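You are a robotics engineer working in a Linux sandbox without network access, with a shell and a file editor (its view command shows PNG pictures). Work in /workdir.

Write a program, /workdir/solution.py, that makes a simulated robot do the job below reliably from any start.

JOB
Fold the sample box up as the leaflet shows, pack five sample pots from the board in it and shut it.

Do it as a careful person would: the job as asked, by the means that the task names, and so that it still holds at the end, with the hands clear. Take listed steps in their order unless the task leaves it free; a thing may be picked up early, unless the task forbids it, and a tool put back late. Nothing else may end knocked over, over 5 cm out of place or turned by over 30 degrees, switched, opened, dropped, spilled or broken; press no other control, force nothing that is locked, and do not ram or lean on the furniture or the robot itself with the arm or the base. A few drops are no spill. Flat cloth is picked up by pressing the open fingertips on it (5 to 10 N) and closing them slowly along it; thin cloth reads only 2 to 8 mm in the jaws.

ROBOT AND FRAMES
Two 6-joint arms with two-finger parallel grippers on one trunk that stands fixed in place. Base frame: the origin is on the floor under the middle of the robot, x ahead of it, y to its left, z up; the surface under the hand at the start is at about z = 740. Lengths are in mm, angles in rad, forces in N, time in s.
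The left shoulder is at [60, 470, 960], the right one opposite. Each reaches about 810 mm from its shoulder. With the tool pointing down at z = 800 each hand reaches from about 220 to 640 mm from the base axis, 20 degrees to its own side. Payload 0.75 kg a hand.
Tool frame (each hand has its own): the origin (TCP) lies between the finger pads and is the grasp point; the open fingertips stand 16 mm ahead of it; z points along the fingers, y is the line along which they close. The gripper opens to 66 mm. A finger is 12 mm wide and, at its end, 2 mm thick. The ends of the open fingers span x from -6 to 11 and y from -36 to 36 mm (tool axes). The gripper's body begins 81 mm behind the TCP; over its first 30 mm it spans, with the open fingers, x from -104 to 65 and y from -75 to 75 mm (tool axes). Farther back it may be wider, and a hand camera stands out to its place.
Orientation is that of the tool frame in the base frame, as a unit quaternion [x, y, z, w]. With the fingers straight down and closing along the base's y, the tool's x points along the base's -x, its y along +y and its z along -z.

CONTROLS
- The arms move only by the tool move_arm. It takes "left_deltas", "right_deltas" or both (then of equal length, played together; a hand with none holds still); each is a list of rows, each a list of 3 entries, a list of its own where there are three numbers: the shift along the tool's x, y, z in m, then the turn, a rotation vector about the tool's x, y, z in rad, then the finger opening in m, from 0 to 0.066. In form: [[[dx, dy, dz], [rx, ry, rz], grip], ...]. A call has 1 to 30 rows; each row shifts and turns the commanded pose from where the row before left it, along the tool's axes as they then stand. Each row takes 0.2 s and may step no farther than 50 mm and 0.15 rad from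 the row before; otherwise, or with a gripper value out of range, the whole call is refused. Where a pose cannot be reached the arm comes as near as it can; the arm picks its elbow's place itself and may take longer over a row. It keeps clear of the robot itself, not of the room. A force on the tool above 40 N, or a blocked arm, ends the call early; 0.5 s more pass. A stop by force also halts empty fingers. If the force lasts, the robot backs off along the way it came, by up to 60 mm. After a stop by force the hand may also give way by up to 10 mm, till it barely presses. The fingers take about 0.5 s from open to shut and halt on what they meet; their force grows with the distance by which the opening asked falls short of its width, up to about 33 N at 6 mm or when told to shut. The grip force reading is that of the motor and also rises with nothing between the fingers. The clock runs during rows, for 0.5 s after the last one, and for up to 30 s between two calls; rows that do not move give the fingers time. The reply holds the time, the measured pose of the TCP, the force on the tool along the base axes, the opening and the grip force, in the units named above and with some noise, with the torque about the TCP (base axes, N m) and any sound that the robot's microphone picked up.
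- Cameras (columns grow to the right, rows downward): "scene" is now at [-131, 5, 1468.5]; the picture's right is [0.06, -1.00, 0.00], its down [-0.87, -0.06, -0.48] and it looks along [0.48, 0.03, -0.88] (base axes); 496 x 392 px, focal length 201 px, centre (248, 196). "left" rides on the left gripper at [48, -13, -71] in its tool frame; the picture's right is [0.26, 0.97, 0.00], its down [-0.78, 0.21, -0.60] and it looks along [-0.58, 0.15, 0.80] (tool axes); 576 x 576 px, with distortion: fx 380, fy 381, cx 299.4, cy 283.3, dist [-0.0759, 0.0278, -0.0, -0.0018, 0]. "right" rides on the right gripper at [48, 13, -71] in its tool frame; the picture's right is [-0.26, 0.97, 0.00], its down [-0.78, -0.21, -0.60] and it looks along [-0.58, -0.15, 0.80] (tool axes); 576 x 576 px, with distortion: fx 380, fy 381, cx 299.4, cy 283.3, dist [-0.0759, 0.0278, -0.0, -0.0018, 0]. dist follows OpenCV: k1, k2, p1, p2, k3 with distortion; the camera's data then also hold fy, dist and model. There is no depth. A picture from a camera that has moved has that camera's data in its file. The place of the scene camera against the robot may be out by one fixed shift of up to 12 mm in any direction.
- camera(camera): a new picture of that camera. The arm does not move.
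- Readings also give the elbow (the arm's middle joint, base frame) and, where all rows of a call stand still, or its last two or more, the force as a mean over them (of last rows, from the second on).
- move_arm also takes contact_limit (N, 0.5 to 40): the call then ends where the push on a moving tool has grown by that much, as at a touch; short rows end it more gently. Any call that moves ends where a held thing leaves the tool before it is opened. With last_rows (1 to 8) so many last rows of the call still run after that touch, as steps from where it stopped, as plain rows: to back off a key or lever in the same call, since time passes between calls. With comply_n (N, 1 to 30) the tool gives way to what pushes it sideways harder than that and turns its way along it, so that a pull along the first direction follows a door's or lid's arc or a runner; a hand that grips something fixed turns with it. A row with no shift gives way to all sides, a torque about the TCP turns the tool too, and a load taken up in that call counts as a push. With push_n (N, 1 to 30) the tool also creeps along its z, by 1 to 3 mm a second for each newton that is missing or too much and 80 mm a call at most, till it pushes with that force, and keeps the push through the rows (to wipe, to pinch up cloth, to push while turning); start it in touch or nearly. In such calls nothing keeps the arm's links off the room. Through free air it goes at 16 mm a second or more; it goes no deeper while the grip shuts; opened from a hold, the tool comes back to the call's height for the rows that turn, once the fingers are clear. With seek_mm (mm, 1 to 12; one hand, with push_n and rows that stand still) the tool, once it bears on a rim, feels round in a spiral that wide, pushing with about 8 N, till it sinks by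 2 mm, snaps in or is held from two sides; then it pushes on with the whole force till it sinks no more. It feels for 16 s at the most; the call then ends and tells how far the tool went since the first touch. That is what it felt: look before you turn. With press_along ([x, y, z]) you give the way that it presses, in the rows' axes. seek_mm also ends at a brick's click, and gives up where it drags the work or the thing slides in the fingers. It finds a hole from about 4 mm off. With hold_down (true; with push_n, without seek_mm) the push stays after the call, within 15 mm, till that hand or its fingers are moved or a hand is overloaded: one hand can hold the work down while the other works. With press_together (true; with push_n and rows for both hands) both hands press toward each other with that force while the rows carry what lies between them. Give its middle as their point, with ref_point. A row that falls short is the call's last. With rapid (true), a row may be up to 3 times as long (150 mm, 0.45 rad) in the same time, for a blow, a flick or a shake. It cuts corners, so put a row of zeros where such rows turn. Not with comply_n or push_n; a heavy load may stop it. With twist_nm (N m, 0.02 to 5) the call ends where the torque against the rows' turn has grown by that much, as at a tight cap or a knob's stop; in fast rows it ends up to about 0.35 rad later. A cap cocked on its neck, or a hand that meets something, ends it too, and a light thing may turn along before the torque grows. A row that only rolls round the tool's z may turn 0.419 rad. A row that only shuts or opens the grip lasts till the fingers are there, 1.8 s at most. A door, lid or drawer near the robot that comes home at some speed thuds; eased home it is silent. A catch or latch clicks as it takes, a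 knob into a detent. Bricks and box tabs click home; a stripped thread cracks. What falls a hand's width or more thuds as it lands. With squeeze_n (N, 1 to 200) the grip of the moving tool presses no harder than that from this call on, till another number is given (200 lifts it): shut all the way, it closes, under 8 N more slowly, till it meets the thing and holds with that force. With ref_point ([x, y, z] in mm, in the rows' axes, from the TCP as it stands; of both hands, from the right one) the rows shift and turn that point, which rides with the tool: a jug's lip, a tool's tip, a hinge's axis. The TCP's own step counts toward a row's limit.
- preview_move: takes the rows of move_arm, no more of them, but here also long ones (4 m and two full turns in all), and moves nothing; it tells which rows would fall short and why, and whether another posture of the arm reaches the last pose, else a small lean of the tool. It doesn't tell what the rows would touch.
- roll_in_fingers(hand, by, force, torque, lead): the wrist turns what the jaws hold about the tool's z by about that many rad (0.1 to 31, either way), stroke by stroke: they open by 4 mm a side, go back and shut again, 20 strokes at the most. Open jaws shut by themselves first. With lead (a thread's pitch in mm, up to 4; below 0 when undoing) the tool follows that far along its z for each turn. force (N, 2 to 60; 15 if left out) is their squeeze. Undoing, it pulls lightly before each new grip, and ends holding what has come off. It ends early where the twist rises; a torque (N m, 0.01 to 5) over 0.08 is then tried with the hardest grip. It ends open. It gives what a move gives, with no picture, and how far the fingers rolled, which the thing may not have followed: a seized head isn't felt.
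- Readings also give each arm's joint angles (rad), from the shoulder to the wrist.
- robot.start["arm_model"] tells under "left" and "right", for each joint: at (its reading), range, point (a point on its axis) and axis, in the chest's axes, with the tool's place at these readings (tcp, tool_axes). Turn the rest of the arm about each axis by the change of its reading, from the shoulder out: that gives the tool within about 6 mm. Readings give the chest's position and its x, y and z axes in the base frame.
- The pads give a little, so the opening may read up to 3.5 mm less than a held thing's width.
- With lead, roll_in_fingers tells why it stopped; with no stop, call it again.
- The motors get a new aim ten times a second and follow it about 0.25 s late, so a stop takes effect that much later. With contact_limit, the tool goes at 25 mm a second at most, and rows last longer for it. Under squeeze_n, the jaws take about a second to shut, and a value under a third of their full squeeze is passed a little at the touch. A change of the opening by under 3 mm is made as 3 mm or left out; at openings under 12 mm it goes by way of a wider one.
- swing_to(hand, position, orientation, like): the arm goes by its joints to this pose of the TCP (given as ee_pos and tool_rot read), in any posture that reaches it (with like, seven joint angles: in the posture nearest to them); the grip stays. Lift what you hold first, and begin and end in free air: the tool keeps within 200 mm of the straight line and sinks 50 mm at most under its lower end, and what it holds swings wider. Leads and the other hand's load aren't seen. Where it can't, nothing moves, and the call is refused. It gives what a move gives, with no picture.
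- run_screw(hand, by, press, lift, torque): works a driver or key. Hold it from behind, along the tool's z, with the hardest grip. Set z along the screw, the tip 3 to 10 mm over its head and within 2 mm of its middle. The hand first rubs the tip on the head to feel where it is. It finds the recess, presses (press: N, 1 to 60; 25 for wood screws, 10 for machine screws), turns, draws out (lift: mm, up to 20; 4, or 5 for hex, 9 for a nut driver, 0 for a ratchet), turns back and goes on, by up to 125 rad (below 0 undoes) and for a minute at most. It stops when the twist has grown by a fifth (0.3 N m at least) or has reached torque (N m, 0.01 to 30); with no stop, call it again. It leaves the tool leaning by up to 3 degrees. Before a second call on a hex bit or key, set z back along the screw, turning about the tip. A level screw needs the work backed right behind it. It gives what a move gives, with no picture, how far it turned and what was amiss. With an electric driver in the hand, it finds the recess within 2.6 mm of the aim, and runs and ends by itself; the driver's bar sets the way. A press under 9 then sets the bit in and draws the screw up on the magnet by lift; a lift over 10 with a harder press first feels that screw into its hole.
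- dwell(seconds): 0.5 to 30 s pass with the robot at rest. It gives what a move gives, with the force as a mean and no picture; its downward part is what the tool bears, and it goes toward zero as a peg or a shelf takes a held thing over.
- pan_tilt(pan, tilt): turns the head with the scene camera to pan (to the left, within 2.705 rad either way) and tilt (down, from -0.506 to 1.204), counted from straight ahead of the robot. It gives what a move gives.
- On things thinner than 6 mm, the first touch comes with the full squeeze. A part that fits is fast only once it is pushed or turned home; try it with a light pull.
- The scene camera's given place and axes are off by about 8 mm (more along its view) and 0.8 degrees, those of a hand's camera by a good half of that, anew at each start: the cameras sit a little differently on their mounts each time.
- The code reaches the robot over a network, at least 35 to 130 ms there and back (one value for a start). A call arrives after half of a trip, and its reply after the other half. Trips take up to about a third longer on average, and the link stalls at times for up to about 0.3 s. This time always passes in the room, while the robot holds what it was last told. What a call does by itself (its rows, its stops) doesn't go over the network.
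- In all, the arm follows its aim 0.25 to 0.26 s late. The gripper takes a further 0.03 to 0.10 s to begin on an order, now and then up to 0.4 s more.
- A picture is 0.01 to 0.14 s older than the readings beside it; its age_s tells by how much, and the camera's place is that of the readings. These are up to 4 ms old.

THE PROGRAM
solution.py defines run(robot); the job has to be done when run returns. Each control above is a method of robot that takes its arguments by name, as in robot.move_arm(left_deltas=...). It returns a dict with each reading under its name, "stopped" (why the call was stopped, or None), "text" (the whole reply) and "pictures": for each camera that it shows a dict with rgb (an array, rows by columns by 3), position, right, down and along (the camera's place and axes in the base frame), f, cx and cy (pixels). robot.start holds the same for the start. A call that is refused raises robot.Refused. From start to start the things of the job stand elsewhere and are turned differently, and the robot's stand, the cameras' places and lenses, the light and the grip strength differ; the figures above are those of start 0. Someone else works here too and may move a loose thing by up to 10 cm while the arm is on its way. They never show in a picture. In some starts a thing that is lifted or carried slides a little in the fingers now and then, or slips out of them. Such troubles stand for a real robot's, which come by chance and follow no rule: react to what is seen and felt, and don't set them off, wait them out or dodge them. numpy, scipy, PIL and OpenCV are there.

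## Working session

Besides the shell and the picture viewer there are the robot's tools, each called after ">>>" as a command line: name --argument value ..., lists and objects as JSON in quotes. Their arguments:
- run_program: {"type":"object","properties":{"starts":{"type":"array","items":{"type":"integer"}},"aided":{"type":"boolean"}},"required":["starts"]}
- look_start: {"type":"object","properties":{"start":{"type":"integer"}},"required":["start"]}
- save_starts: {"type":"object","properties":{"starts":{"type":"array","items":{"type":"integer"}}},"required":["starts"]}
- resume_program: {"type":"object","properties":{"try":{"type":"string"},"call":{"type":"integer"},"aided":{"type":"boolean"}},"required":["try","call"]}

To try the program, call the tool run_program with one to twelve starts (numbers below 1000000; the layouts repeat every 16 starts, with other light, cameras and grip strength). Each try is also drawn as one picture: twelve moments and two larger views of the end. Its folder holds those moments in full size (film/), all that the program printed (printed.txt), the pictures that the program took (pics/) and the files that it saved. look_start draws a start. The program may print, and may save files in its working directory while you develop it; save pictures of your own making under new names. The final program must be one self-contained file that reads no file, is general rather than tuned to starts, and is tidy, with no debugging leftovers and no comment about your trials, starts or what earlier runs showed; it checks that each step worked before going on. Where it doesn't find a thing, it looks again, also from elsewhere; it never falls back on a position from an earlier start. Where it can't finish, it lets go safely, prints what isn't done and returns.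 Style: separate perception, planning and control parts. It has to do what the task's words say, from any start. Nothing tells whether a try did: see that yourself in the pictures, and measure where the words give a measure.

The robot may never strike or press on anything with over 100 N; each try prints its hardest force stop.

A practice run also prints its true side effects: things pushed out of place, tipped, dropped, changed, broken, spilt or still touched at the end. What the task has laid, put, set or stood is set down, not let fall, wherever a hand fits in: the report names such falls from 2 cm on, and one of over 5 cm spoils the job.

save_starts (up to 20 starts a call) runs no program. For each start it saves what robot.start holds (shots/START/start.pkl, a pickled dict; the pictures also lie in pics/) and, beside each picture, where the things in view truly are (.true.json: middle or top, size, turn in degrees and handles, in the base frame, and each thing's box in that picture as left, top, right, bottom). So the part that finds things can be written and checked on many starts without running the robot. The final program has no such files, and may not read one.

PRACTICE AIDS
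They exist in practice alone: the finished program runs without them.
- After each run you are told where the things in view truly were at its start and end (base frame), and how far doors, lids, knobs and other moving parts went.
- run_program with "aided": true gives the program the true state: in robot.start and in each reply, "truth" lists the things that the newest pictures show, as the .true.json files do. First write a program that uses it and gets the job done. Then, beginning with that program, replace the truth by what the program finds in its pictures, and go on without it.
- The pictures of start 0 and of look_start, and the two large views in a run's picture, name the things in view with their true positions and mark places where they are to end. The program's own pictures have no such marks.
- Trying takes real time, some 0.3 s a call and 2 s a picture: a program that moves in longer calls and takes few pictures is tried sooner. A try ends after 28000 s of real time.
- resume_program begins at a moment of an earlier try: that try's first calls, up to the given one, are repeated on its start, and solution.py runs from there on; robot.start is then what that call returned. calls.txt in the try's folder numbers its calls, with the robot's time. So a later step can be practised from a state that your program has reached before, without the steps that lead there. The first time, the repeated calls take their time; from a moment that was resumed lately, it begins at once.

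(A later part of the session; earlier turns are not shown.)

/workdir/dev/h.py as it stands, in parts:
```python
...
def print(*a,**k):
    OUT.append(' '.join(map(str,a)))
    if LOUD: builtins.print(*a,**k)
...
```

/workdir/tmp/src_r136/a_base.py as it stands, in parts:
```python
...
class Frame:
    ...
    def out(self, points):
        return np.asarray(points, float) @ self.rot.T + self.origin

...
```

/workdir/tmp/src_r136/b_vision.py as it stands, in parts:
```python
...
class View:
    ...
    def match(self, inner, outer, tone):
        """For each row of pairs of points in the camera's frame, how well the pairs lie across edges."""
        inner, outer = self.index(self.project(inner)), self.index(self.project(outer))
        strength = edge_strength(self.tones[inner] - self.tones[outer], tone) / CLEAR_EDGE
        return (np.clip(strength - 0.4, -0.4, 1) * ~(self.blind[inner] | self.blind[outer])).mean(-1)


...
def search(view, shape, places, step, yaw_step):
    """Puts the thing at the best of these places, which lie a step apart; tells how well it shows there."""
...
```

>>> run_program --starts '[148,171,177,178,183,184,185,188,189,190,191,192]' --aided true

```text
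start 148: the program ran to its end; ended at 1677 s after 713 calls; force stops 0; side effects: none; picture: runs/136_start148/film.png
truly, at the start (base frame, mm): sample box middle [350.0, 170.0, 741.0], turned -4.0 degrees; sample pot middle [398.0, -191.0, 761.0], turned 113.0 degrees; sample box inside top [350.0, 171.0, 743.0], turned -4.0 degrees; sample pot middle [347.0, -258.0, 761.0], turned 147.0 degrees; sample pot middle [295.0, -326.0, 761.0], turned -179.0 degrees; sample pot middle [257.0, -244.0, 761.0], turned 164.0 degrees; sample pot middle [309.0, -176.0, 761.0], turned 130.0 degrees; sample box inner wall middle [339.0, 16.0, 741.0], turned to -0.0 degrees (shut 90.0, open 0.0); sample box wall top middle [341.0, 43.0, 741.0], turned to -0.0 degrees (shut 90.0, open 0.0); sample box front wall middle [343.0, 71.0, 741.0], turned to -0.0 degrees (shut 90.0, open 0.0); sample box left front ear middle [217.0, 80.0, 741.0], turned to -0.0 degrees (shut 90.0, open 0.0); board middle [315.0, -234.0, 744.0], turned 143.0 degrees; sample box right front ear middle [468.0, 61.0, 741.0], turned to -0.0 degrees (shut 90.0, open 0.0); sample box left side middle [224.0, 179.0, 741.0], turned to 0.0 degrees (shut 90.0, open 0.0); sample box right side middle [476.0, 160.0, 741.0], turned to 0.0 degrees (shut 90.0, open 0.0); sample box back wall middle [358.0, 268.0, 741.0], turned to -0.0 degrees (shut 90.0, open 0.0)
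truly, at the end (base frame, mm): sample box middle [327.0, 136.0, 741.0], turned -3.0 degrees; board middle [318.0, -238.0, 744.0], turned 141.0 degrees
truly, parts that move: sample box inner wall turns from 90 (shut) to 0 (open) degrees: -0 at the start, -0 to 109.1 on the way, 95 at the end; sample box wall top turns from 90 (shut) to 0 (open) degrees: -0 at the start, -0 to 97.9 on the way, 84.1 at the end; sample box front wall turns from 90 (shut) to 0 (open) degrees: -0 at the start, -0.3 to 90.8 on the way, 89.4 at the end; sample box left front ear turns from 90 (shut) to 0 (open) degrees: -0 at the start, -16.2 to 134 on the way, 89.6 at the end; sample box right front ear turns from 90 (shut) to 0 (open) degrees: -0 at the start, -13.5 to 152.2 on the way, 89.6 at the end; sample box left side turns from 90 (shut) to 0 (open) degrees: 0 at the start, 0 to 143.6 on the way, 89.2 at the end; sample box right side turns from 90 (shut) to 0 (open) degrees: 0 at the start, 0 to 142.6 on the way, 89.2 at the end; sample box back wall turns from 90 (shut) to 0 (open) degrees: -0 at the start, -0.9 to 90.6 on the way, 89.2 at the end
16 done 2 troubles [] 2041s

start 171: the program ran to its end; ended at 1674 s after 671 calls; force stops 1, the hardest at 40 N; side effects: none; picture: runs/136_start171/film.png
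truly, at the start (base frame, mm): sample box middle [327.0, 128.0, 741.0], turned -80.0 degrees; sample pot middle [309.0, -106.0, 761.0], turned 85.0 degrees; sample box inside top [329.0, 129.0, 743.0], turned -80.0 degrees; sample pot middle [311.0, -197.0, 761.0], turned 68.0 degrees; sample pot middle [235.0, -159.0, 761.0], turned 102.0 degrees; sample pot middle [387.0, -235.0, 761.0], turned 34.0 degrees; sample pot middle [385.0, -144.0, 761.0], turned 51.0 degrees; sample box front wall middle [230.0, 111.0, 741.0], turned to -0.0 degrees (shut 90.0, open 0.0); sample box wall top middle [202.0, 106.0, 741.0], turned to -0.0 degrees (shut 90.0, open 0.0); sample box right front ear middle [251.0, -13.0, 741.0], turned to -0.0 degrees (shut 90.0, open 0.0); sample box right side middle [349.0, 4.0, 741.0], turned to 0.0 degrees (shut 90.0, open 0.0); sample box inner wall middle [175.0, 101.0, 741.0], turned to -0.0 degrees (shut 90.0, open 0.0); board middle [329.0, -161.0, 744.0], turned 64.0 degrees; sample box back wall middle [424.0, 146.0, 741.0], turned to -0.0 degrees (shut 90.0, open 0.0); sample box left front ear middle [206.0, 235.0, 741.0], turned to -0.0 degrees (shut 90.0, open 0.0); sample box right back ear middle [446.0, 22.0, 741.0], turned to 0.0 degrees (shut 90.0, open 0.0)
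truly, at the end (base frame, mm): sample box middle [373.0, 74.0, 741.0], turned -1.0 degrees; box leaflet middle [562.0, 531.0, 873.0], turned -85.0 degrees; board middle [329.0, -161.0, 744.0], turned 64.0 degrees
truly, parts that move: sample box front wall turns from 90 (shut) to 0 (open) degrees: -0 at the start, -0.1 to 90.5 on the way, 89.5 at the end; sample box wall top turns from 90 (shut) to 0 (open) degrees: -0 at the start, -0 to 98.1 on the way, 82.8 at the end; sample box right front ear turns from 90 (shut) to 0 (open) degrees: -0 at the start, -15.2 to 141.7 on the way, 89.6 at the end; sample box right side turns from 90 (shut) to 0 (open) degrees: 0 at the start, 0 to 143.3 on the way, 89.3 at the end; sample box inner wall turns from 90 (shut) to 0 (open) degrees: -0 at the start, -0.1 to 109.6 on the way, 96.3 at the end; sample box back wall turns from 90 (shut) to 0 (open) degrees: -0 at the start, -0.9 to 90.6 on the way, 87.5 at the end; sample box left front ear turns from 90 (shut) to 0 (open) degrees: -0 at the start, -27.8 to 146.6 on the way, 89.6 at the end; sample box right back ear turns from 90 (shut) to 0 (open) degrees: 0 at the start, -15.8 to 146.2 on the way, 89.5 at the end
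16 done 2 troubles [] 2039s

start 177: the program ran to its end; ended at 1447 s after 605 calls; force stops 0; side effects: none; picture: runs/136_start177/film.png
truly, at the start (base frame, mm): sample box middle [315.0, 136.0, 741.0], turned -98.0 degrees; sample pot middle [314.0, -292.0, 761.0], turned -177.0 degrees; sample box inside top [316.0, 135.0, 743.0], turned -98.0 degrees; sample pot middle [412.0, -152.0, 761.0], turned 115.0 degrees; sample pot middle [322.0, -141.0, 761.0], turned 132.0 degrees; sample pot middle [363.0, -222.0, 761.0], turned 149.0 degrees; sample pot middle [273.0, -211.0, 761.0], turned 166.0 degrees; sample box right side middle [297.0, 11.0, 741.0], turned to 0.0 degrees (shut 90.0, open 0.0); sample box right back ear middle [395.0, -3.0, 741.0], turned to 0.0 degrees (shut 90.0, open 0.0); sample box back wall middle [413.0, 122.0, 741.0], turned to -0.0 degrees (shut 90.0, open 0.0); sample box right lid wing middle [492.0, -6.0, 741.0], turned to 0.0 degrees (shut 90.0, open 0.0); sample box front wall middle [217.0, 149.0, 741.0], turned to -0.0 degrees (shut 90.0, open 0.0); sample box lid middle [505.0, 109.0, 741.0], turned to 0.0 degrees (shut 90.0, open 0.0); board middle [330.0, -199.0, 744.0], turned 145.0 degrees; sample box left side middle [332.0, 260.0, 741.0], turned to 0.0 degrees (shut 90.0, open 0.0); sample box left back ear middle [429.0, 247.0, 741.0], turned to 0.0 degrees (shut 90.0, open 0.0)
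truly, at the end (base frame, mm): sample box inside top [330.0, 58.0, 743.0], turned -1.0 degrees; board middle [330.0, -199.0, 744.0], turned 145.0 degrees
truly, parts that move: sample box right side turns from 90 (shut) to 0 (open) degrees: 0 at the start, 0 to 142.5 on the way, 89.4 at the end; sample box right back ear turns from 90 (shut) to 0 (open) degrees: 0 at the start, -13.7 to 139.6 on the way, 89.4 at the end; sample box back wall turns from 90 (shut) to 0 (open) degrees: -0 at the start, -0.6 to 90.5 on the way, 87.5 at the end; sample box right lid wing turns from 90 (shut) to 0 (open) degrees: 0 at the start, 0 to 172 on the way, 101.2 at the end; sample box front wall turns from 90 (shut) to 0 (open) degrees: -0 at the start, -0.1 to 90.8 on the way, 89.4 at the end; sample box lid turns from 90 (shut) to 0 (open) degrees: 0 at the start, -0.9 to 93.3 on the way, 93.3 at the end; sample box left side turns from 90 (shut) to 0 (open) degrees: 0 at the start, 0 to 145 on the way, 89.4 at the end; sample box left back ear turns from 90 (shut) to 0 (open) degrees: 0 at the start, -20.1 to 144.3 on the way, 89.4 at the end
16 done 0 troubles [] 1840s

start 178: the program ran to its end; ended at 1810 s after 722 calls; force stops 0; side effects: none; picture: runs/136_start178/film.png
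truly, at the start (base frame, mm): sample box middle [295.0, 114.0, 741.0], turned -119.0 degrees; sample pot middle [453.0, -335.0, 761.0], turned -144.0 degrees; sample box inside top [297.0, 113.0, 743.0], turned -119.0 degrees; sample pot middle [458.0, -165.0, 761.0], turned 148.0 degrees; sample pot middle [374.0, -290.0, 761.0], turned -161.0 degrees; sample pot middle [455.0, -250.0, 761.0], turned -178.0 degrees; sample pot middle [377.0, -205.0, 761.0], turned 165.0 degrees; board middle [416.0, -249.0, 744.0], turned 178.0 degrees; sample box right side middle [233.0, 4.0, 741.0], turned to 0.0 degrees (shut 90.0, open 0.0); sample box right lid wing middle [408.0, -83.0, 741.0], turned to 0.0 degrees (shut 90.0, open 0.0); sample box back wall middle [381.0, 65.0, 741.0], turned to -0.0 degrees (shut 90.0, open 0.0); sample box right back ear middle [319.0, -44.0, 741.0], turned to 0.0 degrees (shut 90.0, open 0.0); sample box front wall middle [209.0, 162.0, 741.0], turned to -0.0 degrees (shut 90.0, open 0.0); sample box wall top middle [185.0, 176.0, 741.0], turned to -0.0 degrees (shut 90.0, open 0.0); sample box lid middle [463.0, 19.0, 741.0], turned to 0.0 degrees (shut 90.0, open 0.0); sample box inner wall middle [161.0, 189.0, 741.0], turned to -0.0 degrees (shut 90.0, open 0.0)
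truly, at the end (base frame, mm): board middle [416.0, -249.0, 744.0], turned 178.0 degrees; box leaflet middle [566.0, 495.0, 873.0], turned -96.0 degrees
truly, parts that move: sample box right side turns from 90 (shut) to 0 (open) degrees: 0 at the start, 0 to 144.2 on the way, 89.3 at the end; sample box right lid wing turns from 90 (shut) to 0 (open) degrees: 0 at the start, 0 to 171.4 on the way, 100.7 at the end; sample box back wall turns from 90 (shut) to 0 (open) degrees: -0 at the start, -0.9 to 90.5 on the way, 87.4 at the end; sample box right back ear turns from 90 (shut) to 0 (open) degrees: 0 at the start, -18.1 to 141.2 on the way, 89.4 at the end; sample box front wall turns from 90 (shut) to 0 (open) degrees: -0 at the start, -0.1 to 90.6 on the way, 89.4 at the end; sample box wall top turns from 90 (shut) to 0 (open) degrees: -0 at the start, -0 to 104.2 on the way, 84.8 at the end; sample box lid turns from 90 (shut) to 0 (open) degrees: 0 at the start, -1 to 92.2 on the way, 91.8 at the end; sample box inner wall turns from 90 (shut) to 0 (open) degrees: -0 at the start, -1.2 to 109 on the way, 94.3 at the end
16 done 1 troubles [] 2158s

start 183: the program ran to its end; ended at 1455 s after 621 calls; force stops 0; side effects: none; picture: runs/136_start183/film.png
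truly, at the start (base frame, mm): sample box middle [404.0, 277.0, 741.0], turned -96.0 degrees; sample pot middle [378.0, 3.0, 761.0], turned -148.0 degrees; sample box inside top [405.0, 277.0, 743.0], turned -96.0 degrees; sample pot middle [453.0, -127.0, 761.0], turned -97.0 degrees; sample pot middle [453.0, -37.0, 761.0], turned -114.0 degrees; sample pot middle [528.0, -77.0, 761.0], turned -80.0 degrees; sample pot middle [378.0, -87.0, 761.0], turned -131.0 degrees; sample box right side middle [389.0, 151.0, 741.0], turned to 0.0 degrees (shut 90.0, open 0.0); sample box front wall middle [305.0, 288.0, 741.0], turned to -0.0 degrees (shut 90.0, open 0.0); sample box right front ear middle [290.0, 163.0, 741.0], turned to -0.0 degrees (shut 90.0, open 0.0); sample box wall top middle [278.0, 291.0, 741.0], turned to -0.0 degrees (shut 90.0, open 0.0); sample box inner wall middle [250.0, 294.0, 741.0], turned to -0.0 degrees (shut 90.0, open 0.0); sample box back wall middle [502.0, 266.0, 741.0], turned to -0.0 degrees (shut 90.0, open 0.0); sample box right back ear middle [487.0, 141.0, 741.0], turned to 0.0 degrees (shut 90.0, open 0.0); board middle [434.0, -72.0, 744.0], turned -118.0 degrees; sample box left side middle [418.0, 402.0, 741.0], turned to 0.0 degrees (shut 90.0, open 0.0)
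truly, at the end (base frame, mm): sample box middle [325.0, 153.0, 741.0], turned 1.0 degrees
truly, parts that move: sample box right side turns from 90 (shut) to 0 (open) degrees: 0 at the start, 0 to 142.9 on the way, 89.4 at the end; sample box front wall turns from 90 (shut) to 0 (open) degrees: -0 at the start, -0.1 to 90.7 on the way, 89.4 at the end; sample box right front ear turns from 90 (shut) to 0 (open) degrees: -0 at the start, -14.1 to 143.5 on the way, 89.6 at the end; sample box wall top turns from 90 (shut) to 0 (open) degrees: -0 at the start, -0 to 103.7 on the way, 85.9 at the end; sample box inner wall turns from 90 (shut) to 0 (open) degrees: -0 at the start, -0.6 to 109 on the way, 93.2 at the end; sample box back wall turns from 90 (shut) to 0 (open) degrees: -0 at the start, -0.8 to 90.5 on the way, 87.5 at the end; sample box right back ear turns from 90 (shut) to 0 (open) degrees: 0 at the start, -14.3 to 140.8 on the way, 89.5 at the end; sample box left side turns from 90 (shut) to 0 (open) degrees: 0 at the start, 0 to 145.5 on the way, 90.1 at the end
16 done 0 troubles [] 1809s

start 184: the program ran to its end; ended at 1612 s after 683 calls; force stops 0; side effects: none; picture: runs/136_start184/film.png
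truly, at the start (base frame, mm): sample box middle [294.0, 197.0, 741.0], turned -63.0 degrees; sample pot middle [339.0, -145.0, 761.0], turned -89.0 degrees; sample box inside top [296.0, 197.0, 743.0], turned -63.0 degrees; sample pot middle [490.0, -148.0, 761.0], turned -38.0 degrees; sample pot middle [417.0, -192.0, 761.0], turned -72.0 degrees; sample pot middle [412.0, -101.0, 761.0], turned -55.0 degrees; sample pot middle [485.0, -57.0, 761.0], turned -21.0 degrees; board middle [433.0, -136.0, 744.0], turned -59.0 degrees; sample box right side middle [351.0, 84.0, 741.0], turned to 0.0 degrees (shut 90.0, open 0.0); sample box back wall middle [383.0, 241.0, 741.0], turned to -0.0 degrees (shut 90.0, open 0.0); sample box front wall middle [206.0, 153.0, 741.0], turned to -0.0 degrees (shut 90.0, open 0.0); sample box right back ear middle [439.0, 128.0, 741.0], turned to 0.0 degrees (shut 90.0, open 0.0); sample box right front ear middle [261.0, 39.0, 741.0], turned to -0.0 degrees (shut 90.0, open 0.0); sample box left side middle [238.0, 310.0, 741.0], turned to 0.0 degrees (shut 90.0, open 0.0); sample box lid middle [466.0, 283.0, 741.0], turned to -0.0 degrees (shut 90.0, open 0.0); sample box right lid wing middle [521.0, 181.0, 741.0], turned to 0.0 degrees (shut 90.0, open 0.0)
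truly, at the end (base frame, mm): sample box middle [321.0, 152.0, 741.0], turned -18.0 degrees
truly, parts that move: sample box right side turns from 90 (shut) to 0 (open) degrees: 0 at the start, 0 to 144.1 on the way, 89.5 at the end; sample box back wall turns from 90 (shut) to 0 (open) degrees: -0 at the start, -0.4 to 90.6 on the way, 87.4 at the end; sample box front wall turns from 90 (shut) to 0 (open) degrees: -0 at the start, -0.1 to 90.8 on the way, 89.4 at the end; sample box right back ear turns from 90 (shut) to 0 (open) degrees: 0 at the start, -17.9 to 146.9 on the way, 89.4 at the end; sample box right front ear turns from 90 (shut) to 0 (open) degrees: -0 at the start, -17.6 to 141.2 on the way, 89.6 at the end; sample box left side turns from 90 (shut) to 0 (open) degrees: 0 at the start, 0 to 144.2 on the way, 89.3 at the end; sample box lid turns from 90 (shut) to 0 (open) degrees: -0 at the start, -1 to 92.3 on the way, 92 at the end; sample box right lid wing turns from 90 (shut) to 0 (open) degrees: 0 at the start, 0 to 171.1 on the way, 101.1 at the end
16 done 1 troubles [] 1947s

start 185: the program ran to its end; ended at 1794 s after 638 calls; force stops 2, the hardest at 43 N; side effects: none; picture: runs/136_start185/film.png
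truly, at the start (base frame, mm): sample box middle [344.0, 172.0, 741.0], turned -68.0 degrees; sample pot middle [455.0, -207.0, 761.0], turned -122.0 degrees; sample box inside top [346.0, 172.0, 743.0], turned -68.0 degrees; sample pot middle [426.0, -127.0, 761.0], turned -156.0 degrees; sample pot middle [397.0, -47.0, 761.0], turned 170.0 degrees; sample pot middle [336.0, -115.0, 761.0], turned -173.0 degrees; sample pot middle [365.0, -194.0, 761.0], turned -139.0 degrees; sample box right side middle [391.0, 55.0, 741.0], turned to 0.0 degrees (shut 90.0, open 0.0); sample box right front ear middle [298.0, 18.0, 741.0], turned to -0.0 degrees (shut 90.0, open 0.0); sample box front wall middle [253.0, 135.0, 741.0], turned to -0.0 degrees (shut 90.0, open 0.0); board middle [388.0, -141.0, 744.0], turned -160.0 degrees; sample box wall top middle [227.0, 125.0, 741.0], turned to -0.0 degrees (shut 90.0, open 0.0); sample box inner wall middle [201.0, 115.0, 741.0], turned to -0.0 degrees (shut 90.0, open 0.0); sample box right back ear middle [482.0, 91.0, 741.0], turned to 0.0 degrees (shut 90.0, open 0.0); sample box back wall middle [436.0, 208.0, 741.0], turned to -0.0 degrees (shut 90.0, open 0.0); sample box left side middle [298.0, 289.0, 741.0], turned to 0.0 degrees (shut 90.0, open 0.0)
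truly, at the end (base frame, mm): sample box middle [360.0, 58.0, 741.0], turned 18.0 degrees; sample pot middle [455.0, -207.0, 761.0], turned -122.0 degrees; sample box inside top [359.0, 60.0, 743.0], turned 18.0 degrees; sample pot middle [426.0, -127.0, 761.0], turned -156.0 degrees; sample pot middle [397.0, -48.0, 761.0], turned 170.0 degrees; sample pot middle [336.0, -115.0, 761.0], turned -173.0 degrees; sample pot middle [365.0, -195.0, 761.0], turned -139.0 degrees; sample box lid flap middle [297.0, 254.0, 893.0], turned to 6.4 degrees (shut 90.0, open 0.0)
truly, parts that move: sample box right side turns from 90 (shut) to 0 (open) degrees: 0 at the start, 0 to 143.4 on the way, 89.1 at the end; sample box right front ear turns from 90 (shut) to 0 (open) degrees: -0 at the start, -15.3 to 133.1 on the way, 89.6 at the end; sample box front wall turns from 90 (shut) to 0 (open) degrees: -0 at the start, -0.3 to 90.8 on the way, 89.6 at the end; sample box wall top turns from 90 (shut) to 0 (open) degrees: -0 at the start, -0 to 104.7 on the way, 75.3 at the end; sample box inner wall turns from 90 (shut) to 0 (open) degrees: -0 at the start, -0.2 to 109.4 on the way, 103.6 at the end; sample box right back ear turns from 90 (shut) to 0 (open) degrees: 0 at the start, -15.8 to 154 on the way, 90.1 at the end; sample box back wall turns from 90 (shut) to 0 (open) degrees: -0 at the start, -0.7 to 70.9 on the way, 22.3 at the end; sample box left side turns from 90 (shut) to 0 (open) degrees: 0 at the start, 0 to 145.5 on the way, 88.4 at the end
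Traceback (most recent call last): | File "solution.py", line 2858, in recover | File "solution.py", line 2798, in fold | File "solution.py", line 2883, in next_step | <run_path>.Trouble: the back wall cannot be reached
9 done 13 troubles ['back wall'] 2325s

start 188: the program ran to its end; ended at 1536 s after 628 calls; force stops 0; side effects: none; picture: runs/136_start188/film.png
truly, at the start (base frame, mm): sample box middle [336.0, 203.0, 741.0], turned -102.0 degrees; sample pot middle [415.0, -126.0, 761.0], turned 168.0 degrees; sample box inside top [337.0, 203.0, 743.0], turned -102.0 degrees; sample pot middle [552.0, -64.0, 761.0], turned 117.0 degrees; sample pot middle [462.0, -55.0, 761.0], turned 134.0 degrees; sample pot middle [458.0, -205.0, 761.0], turned -175.0 degrees; sample pot middle [505.0, -135.0, 761.0], turned 151.0 degrees; sample box right side middle [310.0, 80.0, 741.0], turned to 0.0 degrees (shut 90.0, open 0.0); sample box right back ear middle [407.0, 60.0, 741.0], turned to 0.0 degrees (shut 90.0, open 0.0); sample box back wall middle [432.0, 184.0, 741.0], turned to -0.0 degrees (shut 90.0, open 0.0); sample box right front ear middle [213.0, 100.0, 741.0], turned to -0.0 degrees (shut 90.0, open 0.0); sample box front wall middle [239.0, 223.0, 741.0], turned to -0.0 degrees (shut 90.0, open 0.0); sample box wall top middle [212.0, 229.0, 741.0], turned to -0.0 degrees (shut 90.0, open 0.0); sample box inner wall middle [185.0, 234.0, 741.0], turned to -0.0 degrees (shut 90.0, open 0.0); sample box right lid wing middle [504.0, 51.0, 741.0], turned to 0.0 degrees (shut 90.0, open 0.0); sample box lid middle [524.0, 165.0, 741.0], turned to -0.0 degrees (shut 90.0, open 0.0)
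truly, at the end (base frame, mm): 
truly, parts that move: sample box right side turns from 90 (shut) to 0 (open) degrees: 0 at the start, 0 to 144.6 on the way, 89.6 at the end; sample box right back ear turns from 90 (shut) to 0 (open) degrees: 0 at the start, -19 to 150.5 on the way, 89.4 at the end; sample box back wall turns from 90 (shut) to 0 (open) degrees: -0 at the start, -0.7 to 90.5 on the way, 87.4 at the end; sample box right front ear turns from 90 (shut) to 0 (open) degrees: -0 at the start, -18.7 to 138.2 on the way, 89.6 at the end; sample box front wall turns from 90 (shut) to 0 (open) degrees: -0 at the start, -0.1 to 90.7 on the way, 89.4 at the end; sample box wall top turns from 90 (shut) to 0 (open) degrees: -0 at the start, -0 to 98 on the way, 83.2 at the end; sample box inner wall turns from 90 (shut) to 0 (open) degrees: -0 at the start, -1.5 to 109.3 on the way, 95.9 at the end; sample box right lid wing turns from 90 (shut) to 0 (open) degrees: 0 at the start, 0 to 172 on the way, 101.2 at the end
16 done 0 troubles [] 1885s

start 189: the program ran to its end; ended at 1680 s after 680 calls; force stops 0; side effects: none; picture: runs/136_start189/film.png
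truly, at the start (base frame, mm): sample box middle [304.0, 293.0, 741.0], turned -96.0 degrees; sample pot middle [363.0, -121.0, 761.0], turned 157.0 degrees; sample box inside top [306.0, 292.0, 743.0], turned -96.0 degrees; sample pot middle [325.0, -196.0, 761.0], turned -169.0 degrees; sample pot middle [402.0, -45.0, 761.0], turned 123.0 degrees; sample pot middle [311.0, -46.0, 761.0], turned 140.0 degrees; sample pot middle [273.0, -122.0, 761.0], turned 174.0 degrees; board middle [328.0, -102.0, 744.0], turned 153.0 degrees; sample box right back ear middle [388.0, 157.0, 741.0], turned to 0.0 degrees (shut 90.0, open 0.0); sample box back wall middle [402.0, 282.0, 741.0], turned to -0.0 degrees (shut 90.0, open 0.0); sample box right side middle [290.0, 167.0, 741.0], turned to 0.0 degrees (shut 90.0, open 0.0); sample box right lid wing middle [486.0, 157.0, 741.0], turned to 0.0 degrees (shut 90.0, open 0.0); sample box lid middle [495.0, 272.0, 741.0], turned to -0.0 degrees (shut 90.0, open 0.0); sample box front wall middle [206.0, 303.0, 741.0], turned to -0.0 degrees (shut 90.0, open 0.0); sample box left back ear middle [415.0, 407.0, 741.0], turned to 0.0 degrees (shut 90.0, open 0.0); sample box left side middle [317.0, 418.0, 741.0], turned to 0.0 degrees (shut 90.0, open 0.0)
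truly, at the end (base frame, mm): sample box middle [344.0, 137.0, 741.0], turned 0.0 degrees; box leaflet middle [557.0, 623.0, 873.0], turned -98.0 degrees
truly, parts that move: sample box right back ear turns from 90 (shut) to 0 (open) degrees: 0 at the start, -17.7 to 139.2 on the way, 89.4 at the end; sample box back wall turns from 90 (shut) to 0 (open) degrees: -0 at the start, -0.4 to 90.6 on the way, 87.4 at the end; sample box right side turns from 90 (shut) to 0 (open) degrees: 0 at the start, 0 to 144.1 on the way, 89.2 at the end; sample box right lid wing turns from 90 (shut) to 0 (open) degrees: 0 at the start, 0 to 171.1 on the way, 101.1 at the end; sample box lid turns from 90 (shut) to 0 (open) degrees: -0 at the start, -0.7 to 92.4 on the way, 92.2 at the end; sample box front wall turns from 90 (shut) to 0 (open) degrees: -0 at the start, -0.1 to 90.6 on the way, 89.4 at the end; sample box left back ear turns from 90 (shut) to 0 (open) degrees: 0 at the start, -27.8 to 146.9 on the way, 89.4 at the end; sample box left side turns from 90 (shut) to 0 (open) degrees: 0 at the start, 0 to 147.9 on the way, 89.6 at the end
16 done 1 troubles [] 2005s

start 190: the program ran to its end; ended at 1539 s after 626 calls; force stops 0; side effects: none; picture: runs/136_start190/film.png
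truly, at the start (base frame, mm): sample box middle [338.0, 290.0, 741.0], turned -123.0 degrees; sample pot middle [368.0, -85.0, 761.0], turned -78.0 degrees; sample box inside top [340.0, 289.0, 743.0], turned -123.0 degrees; sample pot middle [421.0, -158.0, 761.0], turned -61.0 degrees; sample pot middle [452.0, -73.0, 761.0], turned -44.0 degrees; sample pot middle [284.0, -97.0, 761.0], turned -112.0 degrees; sample pot middle [337.0, -170.0, 761.0], turned -95.0 degrees; sample box left back ear middle [490.0, 341.0, 741.0], turned to 0.0 degrees (shut 90.0, open 0.0); sample box back wall middle [421.0, 235.0, 741.0], turned to -0.0 degrees (shut 90.0, open 0.0); sample box left side middle [408.0, 395.0, 741.0], turned to 0.0 degrees (shut 90.0, open 0.0); sample box left lid wing middle [565.0, 278.0, 741.0], turned to 0.0 degrees (shut 90.0, open 0.0); sample box lid middle [499.0, 184.0, 741.0], turned to 0.0 degrees (shut 90.0, open 0.0); sample box left front ear middle [324.0, 450.0, 741.0], turned to -0.0 degrees (shut 90.0, open 0.0); sample box front wall middle [256.0, 344.0, 741.0], turned to -0.0 degrees (shut 90.0, open 0.0); sample box right back ear middle [351.0, 130.0, 741.0], turned to 0.0 degrees (shut 90.0, open 0.0); sample box lid flap middle [573.0, 135.0, 741.0], turned to 0.0 degrees (shut 90.0, open 0.0)
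truly, at the end (base frame, mm): sample box middle [404.0, 107.0, 741.0], turned 3.0 degrees
truly, parts that move: sample box left back ear turns from 90 (shut) to 0 (open) degrees: 0 at the start, -24.8 to 146.9 on the way, 89.5 at the end; sample box back wall turns from 90 (shut) to 0 (open) degrees: -0 at the start, -0.3 to 90.6 on the way, 88.7 at the end; sample box left side turns from 90 (shut) to 0 (open) degrees: 0 at the start, 0 to 146.8 on the way, 89.3 at the end; sample box left lid wing turns from 90 (shut) to 0 (open) degrees: 0 at the start, 0 to 171.5 on the way, 101.5 at the end; sample box lid turns from 90 (shut) to 0 (open) degrees: 0 at the start, -0.8 to 91.5 on the way, 91.5 at the end; sample box left front ear turns from 90 (shut) to 0 (open) degrees: -0 at the start, -24.4 to 146.6 on the way, 89.6 at the end; sample box front wall turns from 90 (shut) to 0 (open) degrees: -0 at the start, -0.1 to 90.5 on the way, 89.4 at the end; sample box right back ear turns from 90 (shut) to 0 (open) degrees: 0 at the start, -12.2 to 142.5 on the way, 89.5 at the end
16 done 0 troubles [] 1886s

start 191: the program ran to its end; ended at 1982 s after 746 calls; force stops 1, the hardest at 40 N; side effects: none; picture: runs/136_start191/film.png
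truly, at the start (base frame, mm): sample box middle [381.0, 261.0, 741.0], turned -51.0 degrees; sample pot middle [469.0, -88.0, 761.0], turned 134.0 degrees; sample box inside top [382.0, 262.0, 743.0], turned -51.0 degrees; sample pot middle [513.0, -167.0, 761.0], turned 151.0 degrees; sample pot middle [423.0, -159.0, 761.0], turned 168.0 degrees; sample pot middle [467.0, -238.0, 761.0], turned -175.0 degrees; sample pot middle [559.0, -95.0, 761.0], turned 117.0 degrees; sample box right front ear middle [382.0, 100.0, 741.0], turned to -0.0 degrees (shut 90.0, open 0.0); sample box wall top middle [282.0, 181.0, 741.0], turned to -0.0 degrees (shut 90.0, open 0.0); sample box front wall middle [304.0, 199.0, 741.0], turned to -0.0 degrees (shut 90.0, open 0.0); sample box inner wall middle [261.0, 164.0, 741.0], turned to -0.0 degrees (shut 90.0, open 0.0); sample box right side middle [460.0, 162.0, 741.0], turned to 0.0 degrees (shut 90.0, open 0.0); sample box left front ear middle [224.0, 296.0, 741.0], turned to -0.0 degrees (shut 90.0, open 0.0); sample box right back ear middle [537.0, 224.0, 741.0], turned to 0.0 degrees (shut 90.0, open 0.0); sample box left side middle [302.0, 359.0, 741.0], turned to 0.0 degrees (shut 90.0, open 0.0); sample box back wall middle [458.0, 322.0, 741.0], turned to -0.0 degrees (shut 90.0, open 0.0)
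truly, at the end (base frame, mm): sample box middle [441.0, 70.0, 741.0], turned 34.0 degrees; sample pot middle [469.0, -88.0, 761.0], turned 134.0 degrees; sample box inside top [440.0, 71.0, 743.0], turned 34.0 degrees; sample pot middle [513.0, -167.0, 761.0], turned 151.0 degrees; sample pot middle [423.0, -159.0, 761.0], turned 168.0 degrees; sample pot middle [467.0, -238.0, 761.0], turned -175.0 degrees; sample pot middle [559.0, -95.0, 761.0], turned 117.0 degrees; sample box lid flap middle [316.0, 255.0, 863.0], turned to 68.6 degrees (shut 90.0, open 0.0); sample box lid middle [343.0, 214.0, 801.0], turned to 17.3 degrees (shut 90.0, open 0.0); sample box right lid wing middle [438.0, 281.0, 803.0], turned to 0.4 degrees (shut 90.0, open 0.0); sample box left lid wing middle [246.0, 151.0, 803.0], turned to 0.8 degrees (shut 90.0, open 0.0); sample box right back ear middle [462.0, 172.0, 766.0], turned to 84.3 degrees (shut 90.0, open 0.0); sample box back wall middle [387.0, 150.0, 750.0], turned to 20.7 degrees (shut 90.0, open 0.0); sample box left back ear middle [336.0, 91.0, 767.0], turned to 79.0 degrees (shut 90.0, open 0.0); sample box right side middle [526.0, 127.0, 766.0], turned to 89.3 degrees (shut 90.0, open 0.0); sample box wall top middle [481.0, 11.0, 791.0], turned to 81.2 degrees (shut 90.0, open 0.0)
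truly, parts that move: sample box right front ear turns from 90 (shut) to 0 (open) degrees: -0 at the start, -16.5 to 135.9 on the way, 89.6 at the end; sample box wall top turns from 90 (shut) to 0 (open) degrees: -0 at the start, -0 to 100.1 on the way, 81.2 at the end; sample box front wall turns from 90 (shut) to 0 (open) degrees: -0 at the start, -0.4 to 90.8 on the way, 89.5 at the end; sample box inner wall turns from 90 (shut) to 0 (open) degrees: -0 at the start, -1.9 to 109.3 on the way, 97.9 at the end; sample box right side turns from 90 (shut) to 0 (open) degrees: 0 at the start, 0 to 143.6 on the way, 89.3 at the end; sample box left front ear turns from 90 (shut) to 0 (open) degrees: -0 at the start, -23.1 to 144.3 on the way, 89.9 at the end; sample box right back ear turns from 90 (shut) to 0 (open) degrees: 0 at the start, -16.8 to 144.6 on the way, 84.3 at the end; sample box left side turns from 90 (shut) to 0 (open) degrees: 0 at the start, 0 to 146.3 on the way, 88.6 at the end
Traceback (most recent call last): | File "solution.py", line 2858, in recover | File "solution.py", line 2802, in fold | File "solution.py", line 2825, in check | <run_path>.Trouble: the lid flap may not have stayed
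10 done 13 troubles ['lid flap'] 2308s

start 192: the program ran to its end; ended at 1679 s after 703 calls; force stops 0; side effects: none; picture: runs/136_start192/film.png
truly, at the start (base frame, mm): sample box middle [409.0, 206.0, 741.0], turned -19.0 degrees; sample pot middle [424.0, -297.0, 761.0], turned -157.0 degrees; sample box inside top [409.0, 208.0, 743.0], turned -19.0 degrees; sample pot middle [445.0, -215.0, 761.0], turned 169.0 degrees; sample pot middle [357.0, -236.0, 761.0], turned -174.0 degrees; sample pot middle [467.0, -133.0, 761.0], turned 135.0 degrees; sample pot middle [378.0, -154.0, 761.0], turned 152.0 degrees; sample box inner wall middle [360.0, 60.0, 741.0], turned to -0.0 degrees (shut 90.0, open 0.0); sample box wall top middle [369.0, 86.0, 741.0], turned to -0.0 degrees (shut 90.0, open 0.0); sample box front wall middle [377.0, 112.0, 741.0], turned to -0.0 degrees (shut 90.0, open 0.0); sample box left front ear middle [258.0, 151.0, 741.0], turned to -0.0 degrees (shut 90.0, open 0.0); board middle [406.0, -205.0, 744.0], turned 165.0 degrees; sample box right front ear middle [497.0, 71.0, 741.0], turned to -0.0 degrees (shut 90.0, open 0.0); sample box left side middle [289.0, 246.0, 741.0], turned to 0.0 degrees (shut 90.0, open 0.0); sample box right side middle [529.0, 166.0, 741.0], turned to 0.0 degrees (shut 90.0, open 0.0); sample box back wall middle [440.0, 300.0, 741.0], turned to -0.0 degrees (shut 90.0, open 0.0)
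truly, at the end (base frame, mm): sample box middle [425.0, 91.0, 741.0], turned 2.0 degrees; board middle [406.0, -205.0, 744.0], turned 165.0 degrees
truly, parts that move: sample box inner wall turns from 90 (shut) to 0 (open) degrees: -0 at the start, -2.3 to 109.4 on the way, 97.5 at the end; sample box wall top turns from 90 (shut) to 0 (open) degrees: -0 at the start, -0 to 101.1 on the way, 81.6 at the end; sample box front wall turns from 90 (shut) to 0 (open) degrees: -0 at the start, -0.1 to 90.8 on the way, 89.5 at the end; sample box left front ear turns from 90 (shut) to 0 (open) degrees: -0 at the start, -13.3 to 140.9 on the way, 89.6 at the end; sample box right front ear turns from 90 (shut) to 0 (open) degrees: -0 at the start, -12.3 to 143.4 on the way, 89.6 at the end; sample box left side turns from 90 (shut) to 0 (open) degrees: 0 at the start, 0 to 142.6 on the way, 89.4 at the end; sample box right side turns from 90 (shut) to 0 (open) degrees: 0 at the start, 0 to 142 on the way, 89.4 at the end; sample box back wall turns from 90 (shut) to 0 (open) degrees: -0 at the start, -0.7 to 90.6 on the way, 88.6 at the end
16 done 1 troubles [] 2024s
```

```bash
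cd /workdir; grep -v "   fit" runs/136_start185/out.txt | cut -c1-170 | awk '/before front wall/{p=1} p{print}' | head -90
```

```text
== before front wall call 320 t 787 361,191,123 LS:86
   seat 0.0 | 361,192,123 
   rock 2.7 -4.6 170.0 29.8 | 361,192,123 WT:32 IW:16
   stood | 361,191,123 RS:79 RFE:85 FW:71 WT:22 IW:8
   the inner wall 2.3 | 361,191,123 RFE:78 FW:37 WT:4 IW:-0
   the inner wall 2.2 | 361,191,123 FW:19 WT:105 IW:5
   rolled | 361,191,123 RS:91 RFE:92 FW:91 WT:99 IW:47 LFE:92
   the inner wall 8.3 | 360,191,123 RS:88 RFE:90 WT:71 IW:109 LFE:90
   sheared 9.1 | 360,191,123 WT:79 IW:101
   SOUND 350 ['heard: click, click'] ['heard']
   sheared 9.0 | 360,191,123 WT:83 IW:97
   sheared 9.1 | 360,191,123 WT:86 IW:94
   seen 90.7 86.2 | 360,191,123 LS:89
== front wall call 361 t 907 360,191,123 
   station [ 447.6  103.6 -346.2] | 360,191,123 
   the wall is no 1.8 | 358,193,123 
  plan back wall left 16 0.0
== before back wall call 376 t 946 451,104,14 
   seat 0.4 | 453,107,14 
   rock 2.6 -3.4 -187.0 22.3 | 453,107,14 LF:46
   prised | 453,107,14 LF:21
   lifted | 453,107,14 BW:12 LID:11 LF:24
   the flap is no 1.9 | 453,107,14 LF:22
   the flap has l 1.9 | 455,107,13 WT:79 IW:100 BW:71 LID:31 LF:-10 LBE:88
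   sunk | 454,108,14 BW:33 LID:18 LF:-8 LBE:83
   left | 454,108,14 LF:-3
   seen 41.5 0.0 0.0 | 453,106,14 LID:22
== back wall call 413 t 1048 453,106,14 
  plan lid flap left 20 0.0
== before lid flap call 413 t 1048 453,106,14 
   entered | 453,106,14 
   the flap is no 1.9 | 451,112,14 B:9 BW:17 LID:33 LF:19 LBE:81
   the flap has l 1.9 | 456,89,13 B:59 BW:-33 LID:18 LF:114
   sunk | 453,87,13 B:62 BW:-36 LF:68
   left | 443,144,14 B:17 BW:9 LF:62
   seen 67.8 | 446,136,12 B:0 BW:28 LID:31
   TROUBLE the lid flap may not have stayed | 446,136,12 
   found 90.0 0.0 40.0 0.0 | 446,136,12 
  plan lid flap left 20 0.0
== before lid flap' call 446 t 1141 446,136,12 
   entered | 446,136,12 LID:29
   the flap is no 1.9 | 446,139,11 B:3 BW:25 LF:75
   the flap has l 2.0 | 451,114,12 B:51 BW:-24 LID:17 LF:110
   sunk | 442,124,11 LF:63
   left | 436,168,11 B:19 BW:9
   seen 66.2 | 436,167,10 B:0 BW:28 LID:31 LF:61
   TROUBLE the lid flap may not have stayed | 436,167,10 
   found 90.0 0.0 20.0 0.0 | 436,167,10 
   station [ 331.   121.6 -395.5] | 436,167,10 
   TROUBLE the box is not where it was | 436,167,10 
   found | 436,167,10 
   station [ 343.3   88.4 -360.3] | 436,167,10 
   the wall is no 2.0 | 432,167,9 
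  plan back wall left 13 0.0
== before back wall' call 507 t 1301 343,90,0 
   TROUBLE the box is not where it was | 343,90,0 
   found | 343,90,0 
  plan back wall left 12 0.0
== before back wall'' call 521 t 1335 343,90,0 
   the flap is no 0.0 | 344,91,0 
   TROUBLE the flap is not between the fingers | 344,91,0 
   found 28.0 32.6 15.0 0.0 28.0 32.6 | 346,89,0 
  plan back wall left 14 0.0
== before back wall''' call 547 t 1396 346,89,0 
   the flap is no 4.9 | 347,92,0 LID:39 LF:43
   the flap has l 1.9 | 349,93,-1 WT:76 IW:103 BW:49 LF:-18 LBE:86
   sunk | 349,93,-1 LBE:77
   left | 349,93,-1 LF:-0
   seen 20.3 0.0 0.0 | 348,92,-1 BW:15 LID:34
   TROUBLE the back wall may not have stayed | 348,92,-1 
   found 20.0 30.4 0.0 0.0 20.0 30.4 | 348,92,-1 
  plan back wall left 17 0.0
== before back wall'''' call 586 t 1509 348,92,-1 
   the flap is no 1.9 | 350,94,-1 LF:17
      596 move_arm l [358.5 320.6 897.1] F[1. 1. 2.] g65.8 4
      597 move_arm l [357.5 316.7 896.4] F[-1.  2. -1.] g1.9 6
      598 move_arm l [355.5 171.6 949.7] F[ 5. -4.  0.] g1.9 12
   STOP 598 move_arm stopped in row 12 (right hand): the force on the tool passed its limit at 42 N (the readin
   TROUBLE the left hand was stopped: stopped in row 12 (right hand): the force on the tool passed its limit at 42 N (the readings are from after the stop); the commanded
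   found 16.0 43.5 0.0 0.0 16.0 43.5 | 360,58,18 BW:22 LID:34 LF:6 LBE:79
   station | 360,58,18 
   station | 360,58,18 
   TROUBLE the back wall cannot be reached | 360,58,18 
   found | 360,58,18 
   station | 360,58,18 
   station | 360,58,18 
   TROUBLE the back wall cannot be reached | 360,58,18 
   found | 360,58,18 
   station | 360,58,18 
   station | 360,58,18 
```

```bash
cd /workdir; grep -v "   fit" runs/136_start191/out.txt | cut -c1-170 | awk '/== front wall/{p=1} p{print}' | head -75
```

```text
== front wall call 340 t 877 372,169,125 
   station [338.9  67.7   0.4] | 372,169,125 
   the wall is no 2.0 | 371,170,125 
  plan back wall left 11 0.0
== before back wall call 355 t 920 342,57,0 
   seat 0.3 | 343,57,0 
   rock -0.4 -2.6 -151.0 24.6 | 343,57,0 LF:43
   prised | 343,57,0 LF:20
   lifted | 343,58,0 BW:12 LID:10 LF:22
   the flap is no 2.0 | 343,58,0 
   the flap has l 1.8 | 343,59,0 BW:74 LID:26 LF:-9 LBE:88
   sunk | 343,59,0 BW:32 LID:18 LF:-7 LBE:83
   left | 343,59,0 LF:-2
   seen 42.1 0.0 0.0 | 343,59,0 
== back wall call 390 t 1014 343,59,0 
  plan lid flap left 14 0.0
== before lid flap call 390 t 1014 343,59,0 
   entered | 343,59,0 
   the flap is no 2.0 | 345,61,0 BW:30 LF:24
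   the flap has l 2.0 | 346,50,1 B:49 BW:-18 LID:10 LF:115
   sunk | 341,50,0 LF:68
   left | 344,91,1 B:13 BW:14 LF:62
   seen 67.3 | 344,79,-1 B:0 BW:34 LID:16
   TROUBLE the lid flap may not have stayed | 344,79,-1 
   found 69.0 0.0 40.0 0.0 | 344,79,-1 
  plan lid flap left 20 0.0
== before lid flap' call 420 t 1098 344,79,-1 
   entered | 344,79,-1 
   the flap is no 2.0 | 345,81,-1 BW:32 LID:14 LF:60
   the flap has l 2.0 | 345,66,-1 B:43 BW:-13 LID:10 LF:112
   sunk | 339,71,-2 B:45 BW:-15 LF:66
   left | 342,103,-2 B:15 BW:12 LF:62
   seen 67.6 | 341,97,-3 B:0 BW:32 LID:16
   TROUBLE the lid flap may not have stayed | 341,97,-3 
   found 72.0 0.0 40.0 0.0 | 341,97,-3 
  plan lid flap left 20 0.0
== before lid flap'' call 450 t 1182 341,97,-3 
   entered | 341,97,-3 
   the flap is no 2.0 | 342,104,-3 LF:70
   the flap has l 2.0 | 341,91,-3 B:43 BW:-13 LID:9 LF:112
   sunk | 337,98,-4 LF:66
   left | 341,127,-3 B:16 BW:12 LF:62
   seen 69.0 | 340,125,-5 B:0 BW:29 LID:16
   TROUBLE the lid flap may not have stayed | 340,125,-5 
   found 72.0 0.0 40.0 0.0 | 340,125,-5 
  plan lid flap left 17 3.2
== before lid flap''' call 483 t 1277 340,125,-5 
   entered | 340,125,-5 
   the flap is no 2.0 | 342,124,-5 LF:72
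   the flap has l 2.0 | 340,113,-5 B:46 BW:-17 LID:9 LF:115
   sunk | 337,116,-5 LF:68
   left | 341,152,-7 B:14 BW:13 LF:63 LBE:82
   seen 66.2 | 341,153,-7 B:0 BW:26 LID:11
   TROUBLE the lid flap may not have stayed | 341,153,-7 
   found 66.0 0.0 40.0 0.0 | 341,153,-7 
  plan lid flap left 17 3.2
== before lid flap'''' call 522 t 1383 341,153,-7 
   entered | 341,153,-7 
   the flap is no 1.8 | 342,149,-7 LF:68
   the flap has l 2.5 | 345,153,-6 B:44 BW:-18 LF:121
      529 move_arm l [372.8 394.6 780.7] F[-14.   0.  34.] g2.2 13
      530 dwell  0
      531 move_arm l [374.2 427.5 783. ] F[ 1. -1.  7.] g2.0 10
   STOP 531 move_arm stopped in row 10 (left hand): the force on the tool passed its limit at 40 N (the reading
   TROUBLE the left hand was stopped: stopped in row 10 (left hand): the force on the tool passed its limit at 40 N (the readings are from after the stop); the commanded 
   found 69.0 0.0 40.0 0.0 | 350,207,-9 B:0 BW:26 LF:66
   station [527.4 402.5 121.7] | 350,207,-9 
   the wall is no 2.0 | 352,208,-10 
  plan lid flap left 13 3.2
== before lid flap''''' call 559 t 1482 531,401,121 
   entered | 531,401,121 
   the flap is no 1.8 | 534,402,121 LF:68
   the flap has l 2.4 | 529,400,121 B:45 BW:-18 LF:121
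   sunk | 533,399,121 LF:67
   left | 499,379,124 B:10 BW:14
```

```bash
cd /workdir; cat > tmp/bw.py <<'E'
import re,glob,sys
for f in sorted(sum((glob.glob(f'runs/{r}_start*/out.txt') for r in sys.argv[1:]),[])):
    S={};on=0;o=[];plan=''
    for l in open(f):
        if '   fit' in l: continue
        tail=l.split('|')[-1] if '|' in l else l
        for k,v in re.findall(r'([A-Z]+):(-?\d+)',tail): S[k]=int(v)
        if 'plan back wall' in l: plan=l.split('wall')[1].strip()[:12]
        if l.startswith('== before back wall call'): on=1;o.append(re.search(r'-?\d+,-?\d+,-?\d+',l)[0].ljust(13)+plan.ljust(13)+f"ears {S.get('LBE')}/{S.get('RBE')} sides {S.get('LS')}/{S.get('RS')}")
        if on and re.match(r'   (lifted|the flap has l|left)',l): o.append(f"{l.split()[0][:4]} {S.get('BW')}/{S.get('LID',0)}/{S.get('LF')}"+(f" ears {S.get('LBE')}/{S.get('RBE')}" if 'has l' in l else ''))
        if on and (l.startswith('== back wall') or 'TROUBLE' in l): break
    if o: print(f[5:-8].replace('_start',' '),' | '.join(o))
E
python tmp/bw.py 131 132 133 134 135 136
```

```text
131 144 468,105,20   left 15 0.0  ears 84/85 sides 90/92 | lift 12/10/24 | the 90/6/-4 ears 90/85 | left 42/0/4
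131 145 323,90,-28   left 17 3.2  ears 85/83 sides 90/91 | lift None/11/23 | the 90/6/-4 ears 85/83 | left 42/0/4
131 146 377,-4,10    left 16 0.0  ears 87/87 sides 88/89 | lift 12/10/22 | the 88/10/-6 ears 87/89 | left 41/1/1
131 149 478,99,24    left 15 0.0  ears 87/92 sides 88/88 | lift 12/11/24 | the 89/7/-5 ears 90/92 | left 42/0/4
131 150 419,155,8    left 6 14.0  ears 85/83 sides 89/88 | lift None/10/22 | the None/20/-8 ears 85/83 | left None/8/0
131 151 324,167,-13  left 1 0.0   ears 84/85 sides 89/90 | lift 12/10/22 | the 88/7/-4 ears 90/85 | left 41/0/4
131 152 342,70,0     left 12 0.0  ears 86/87 sides 90/90 | lift 12/10/24 | the 90/6/-4 ears 86/90 | left 42/0/4
131 153 354,95,0     left 20 0.0  ears 86/86 sides 89/88 | lift 12/11/22 | the 89/8/-5 ears 90/86 | left 42/0/3
131 155 326,62,-3    left 5 0.0   ears 88/87 sides 90/88 | lift None/11/24 | the 90/6/-5 ears 88/87 | left 43/0/4
131 157 349,118,2    left 15 0.0  ears 87/83 sides 90/88 | lift None/11/24 | the 90/6/-4 ears 87/83 | left 43/0/4
135 147 473,110,23   left 12 0.0  ears 86/84 sides 90/88 | lift 12/11/25 | the 90/7/-5 ears 90/84 | left 43/0/3
135 148 344,42,4     left 11 0.0  ears 84/84 sides 89/89 | lift 12/10/23 | the 88/8/-5 ears 90/84 | left 41/0/3
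135 149 474,103,23   left 15 0.0  ears 88/90 sides 88/88 | lift 12/11/25 | the 90/6/-5 ears 90/90 | left 42/0/4
135 150 355,180,5    left 0 0.0   ears 85/83 sides 89/88 | lift 12/10/22 | the 87/8/-4 ears 89/83 | left 41/0/4
135 153 348,156,-31  left 3 0.0   ears 84/87 sides 89/88 | lift 12/10/23 | the 88/7/-4 ears 84/90 | left 42/0/4
135 154 354,128,-1   left 20 0.0  ears 86/90 sides 89/90 | lift 12/11/24 | the 90/6/-4 ears 90/90 | left 43/0/5
135 156 331,68,-45   left 14 3.2  ears 81/87 sides 89/89 | lift None/10/23 | the 85/10/-4 ears 81/89 | left 40/6/4
135 158 442,93,14    left 20 0.0  ears 88/85 sides 90/90 | lift 12/11/24 | the 90/6/-5 ears 90/85 | left 43/0/3
135 159 466,112,21   left 15 0.0  ears 81/89 sides 89/88 | lift 12/10/24 | the 85/12/-6 ears 89/89 | left 40/4/2
135 160 466,102,20   left 15 0.0  ears 83/85 sides 89/88 | lift 13/11/23 | the 89/8/-5 ears 90/85 | left 42/0/3
135 171 318,59,-6    left 2 0.0   ears 85/86 sides 90/88 | lift None/10/24 | the 90/7/-5 ears 85/86 | left 43/0/3
135 173 507,109,29   left 5 0.0   ears 86/86 sides 88/88 | lift None/11/23 | the 89/7/-6 ears 90/86 | left 42/0/2
136 148 407,-16,-16  left 15 3.2  ears 81/84 sides 89/88 | lift 11/10/22 | the 82/16/-7 ears 81/89 | left 38/5/1
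136 171 337,57,-4    left 16 0.0  ears 85/86 sides 90/89 | lift 13/11/24 | the 90/7/-6 ears 85/86 | left 43/0/3
136 177 398,22,-16   left 11 3.2  ears 85/82 sides 89/89 | lift None/10/23 | the 89/7/-4 ears 85/82 | left 42/0/4
136 178 349,-25,2    left 8 0.0   ears 85/83 sides 91/90 | lift 12/10/25 | the 90/7/-5 ears 85/90 | left 43/0/3
136 183 335,167,-7   left 2 0.0   ears 87/83 sides 90/90 | lift 12/10/23 | the 89/7/-5 ears 90/83 | left 42/0/3
136 184 368,69,6     left 20 0.0  ears 87/87 sides 89/88 | lift None/11/24 | the 90/6/-5 ears 87/87 | left 43/0/3
136 185 451,104,14   left 16 0.0  ears 77/91 sides 89/88 | lift 12/11/24 | the 71/31/-10 ears 88/91 | left 33/18/-3
136 188 322,66,-46   left 13 3.2  ears 84/89 sides 89/90 | lift None/10/24 | the 89/6/-3 ears 84/89 | left 42/0/5
136 189 374,130,10   left 15 0.0  ears 87/82 sides 91/88 | lift None/11/24 | the 90/6/-5 ears 90/82 | left 43/0/4
136 190 435,92,12    left 20 0.0  ears 87/84 sides 90/90 | lift 12/11/24 | the 90/7/-6 ears 90/84 | left 42/0/2
136 191 342,57,0     left 11 0.0  ears 79/85 sides 89/88 | lift 12/10/22 | the 74/26/-9 ears 88/85 | left 32/18/-2
136 192 481,99,23    left 13 0.0  ears 84/82 sides 89/88 | lift 12/11/23 | the 90/6/-4 ears 90/82 | left 42/0/4
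```

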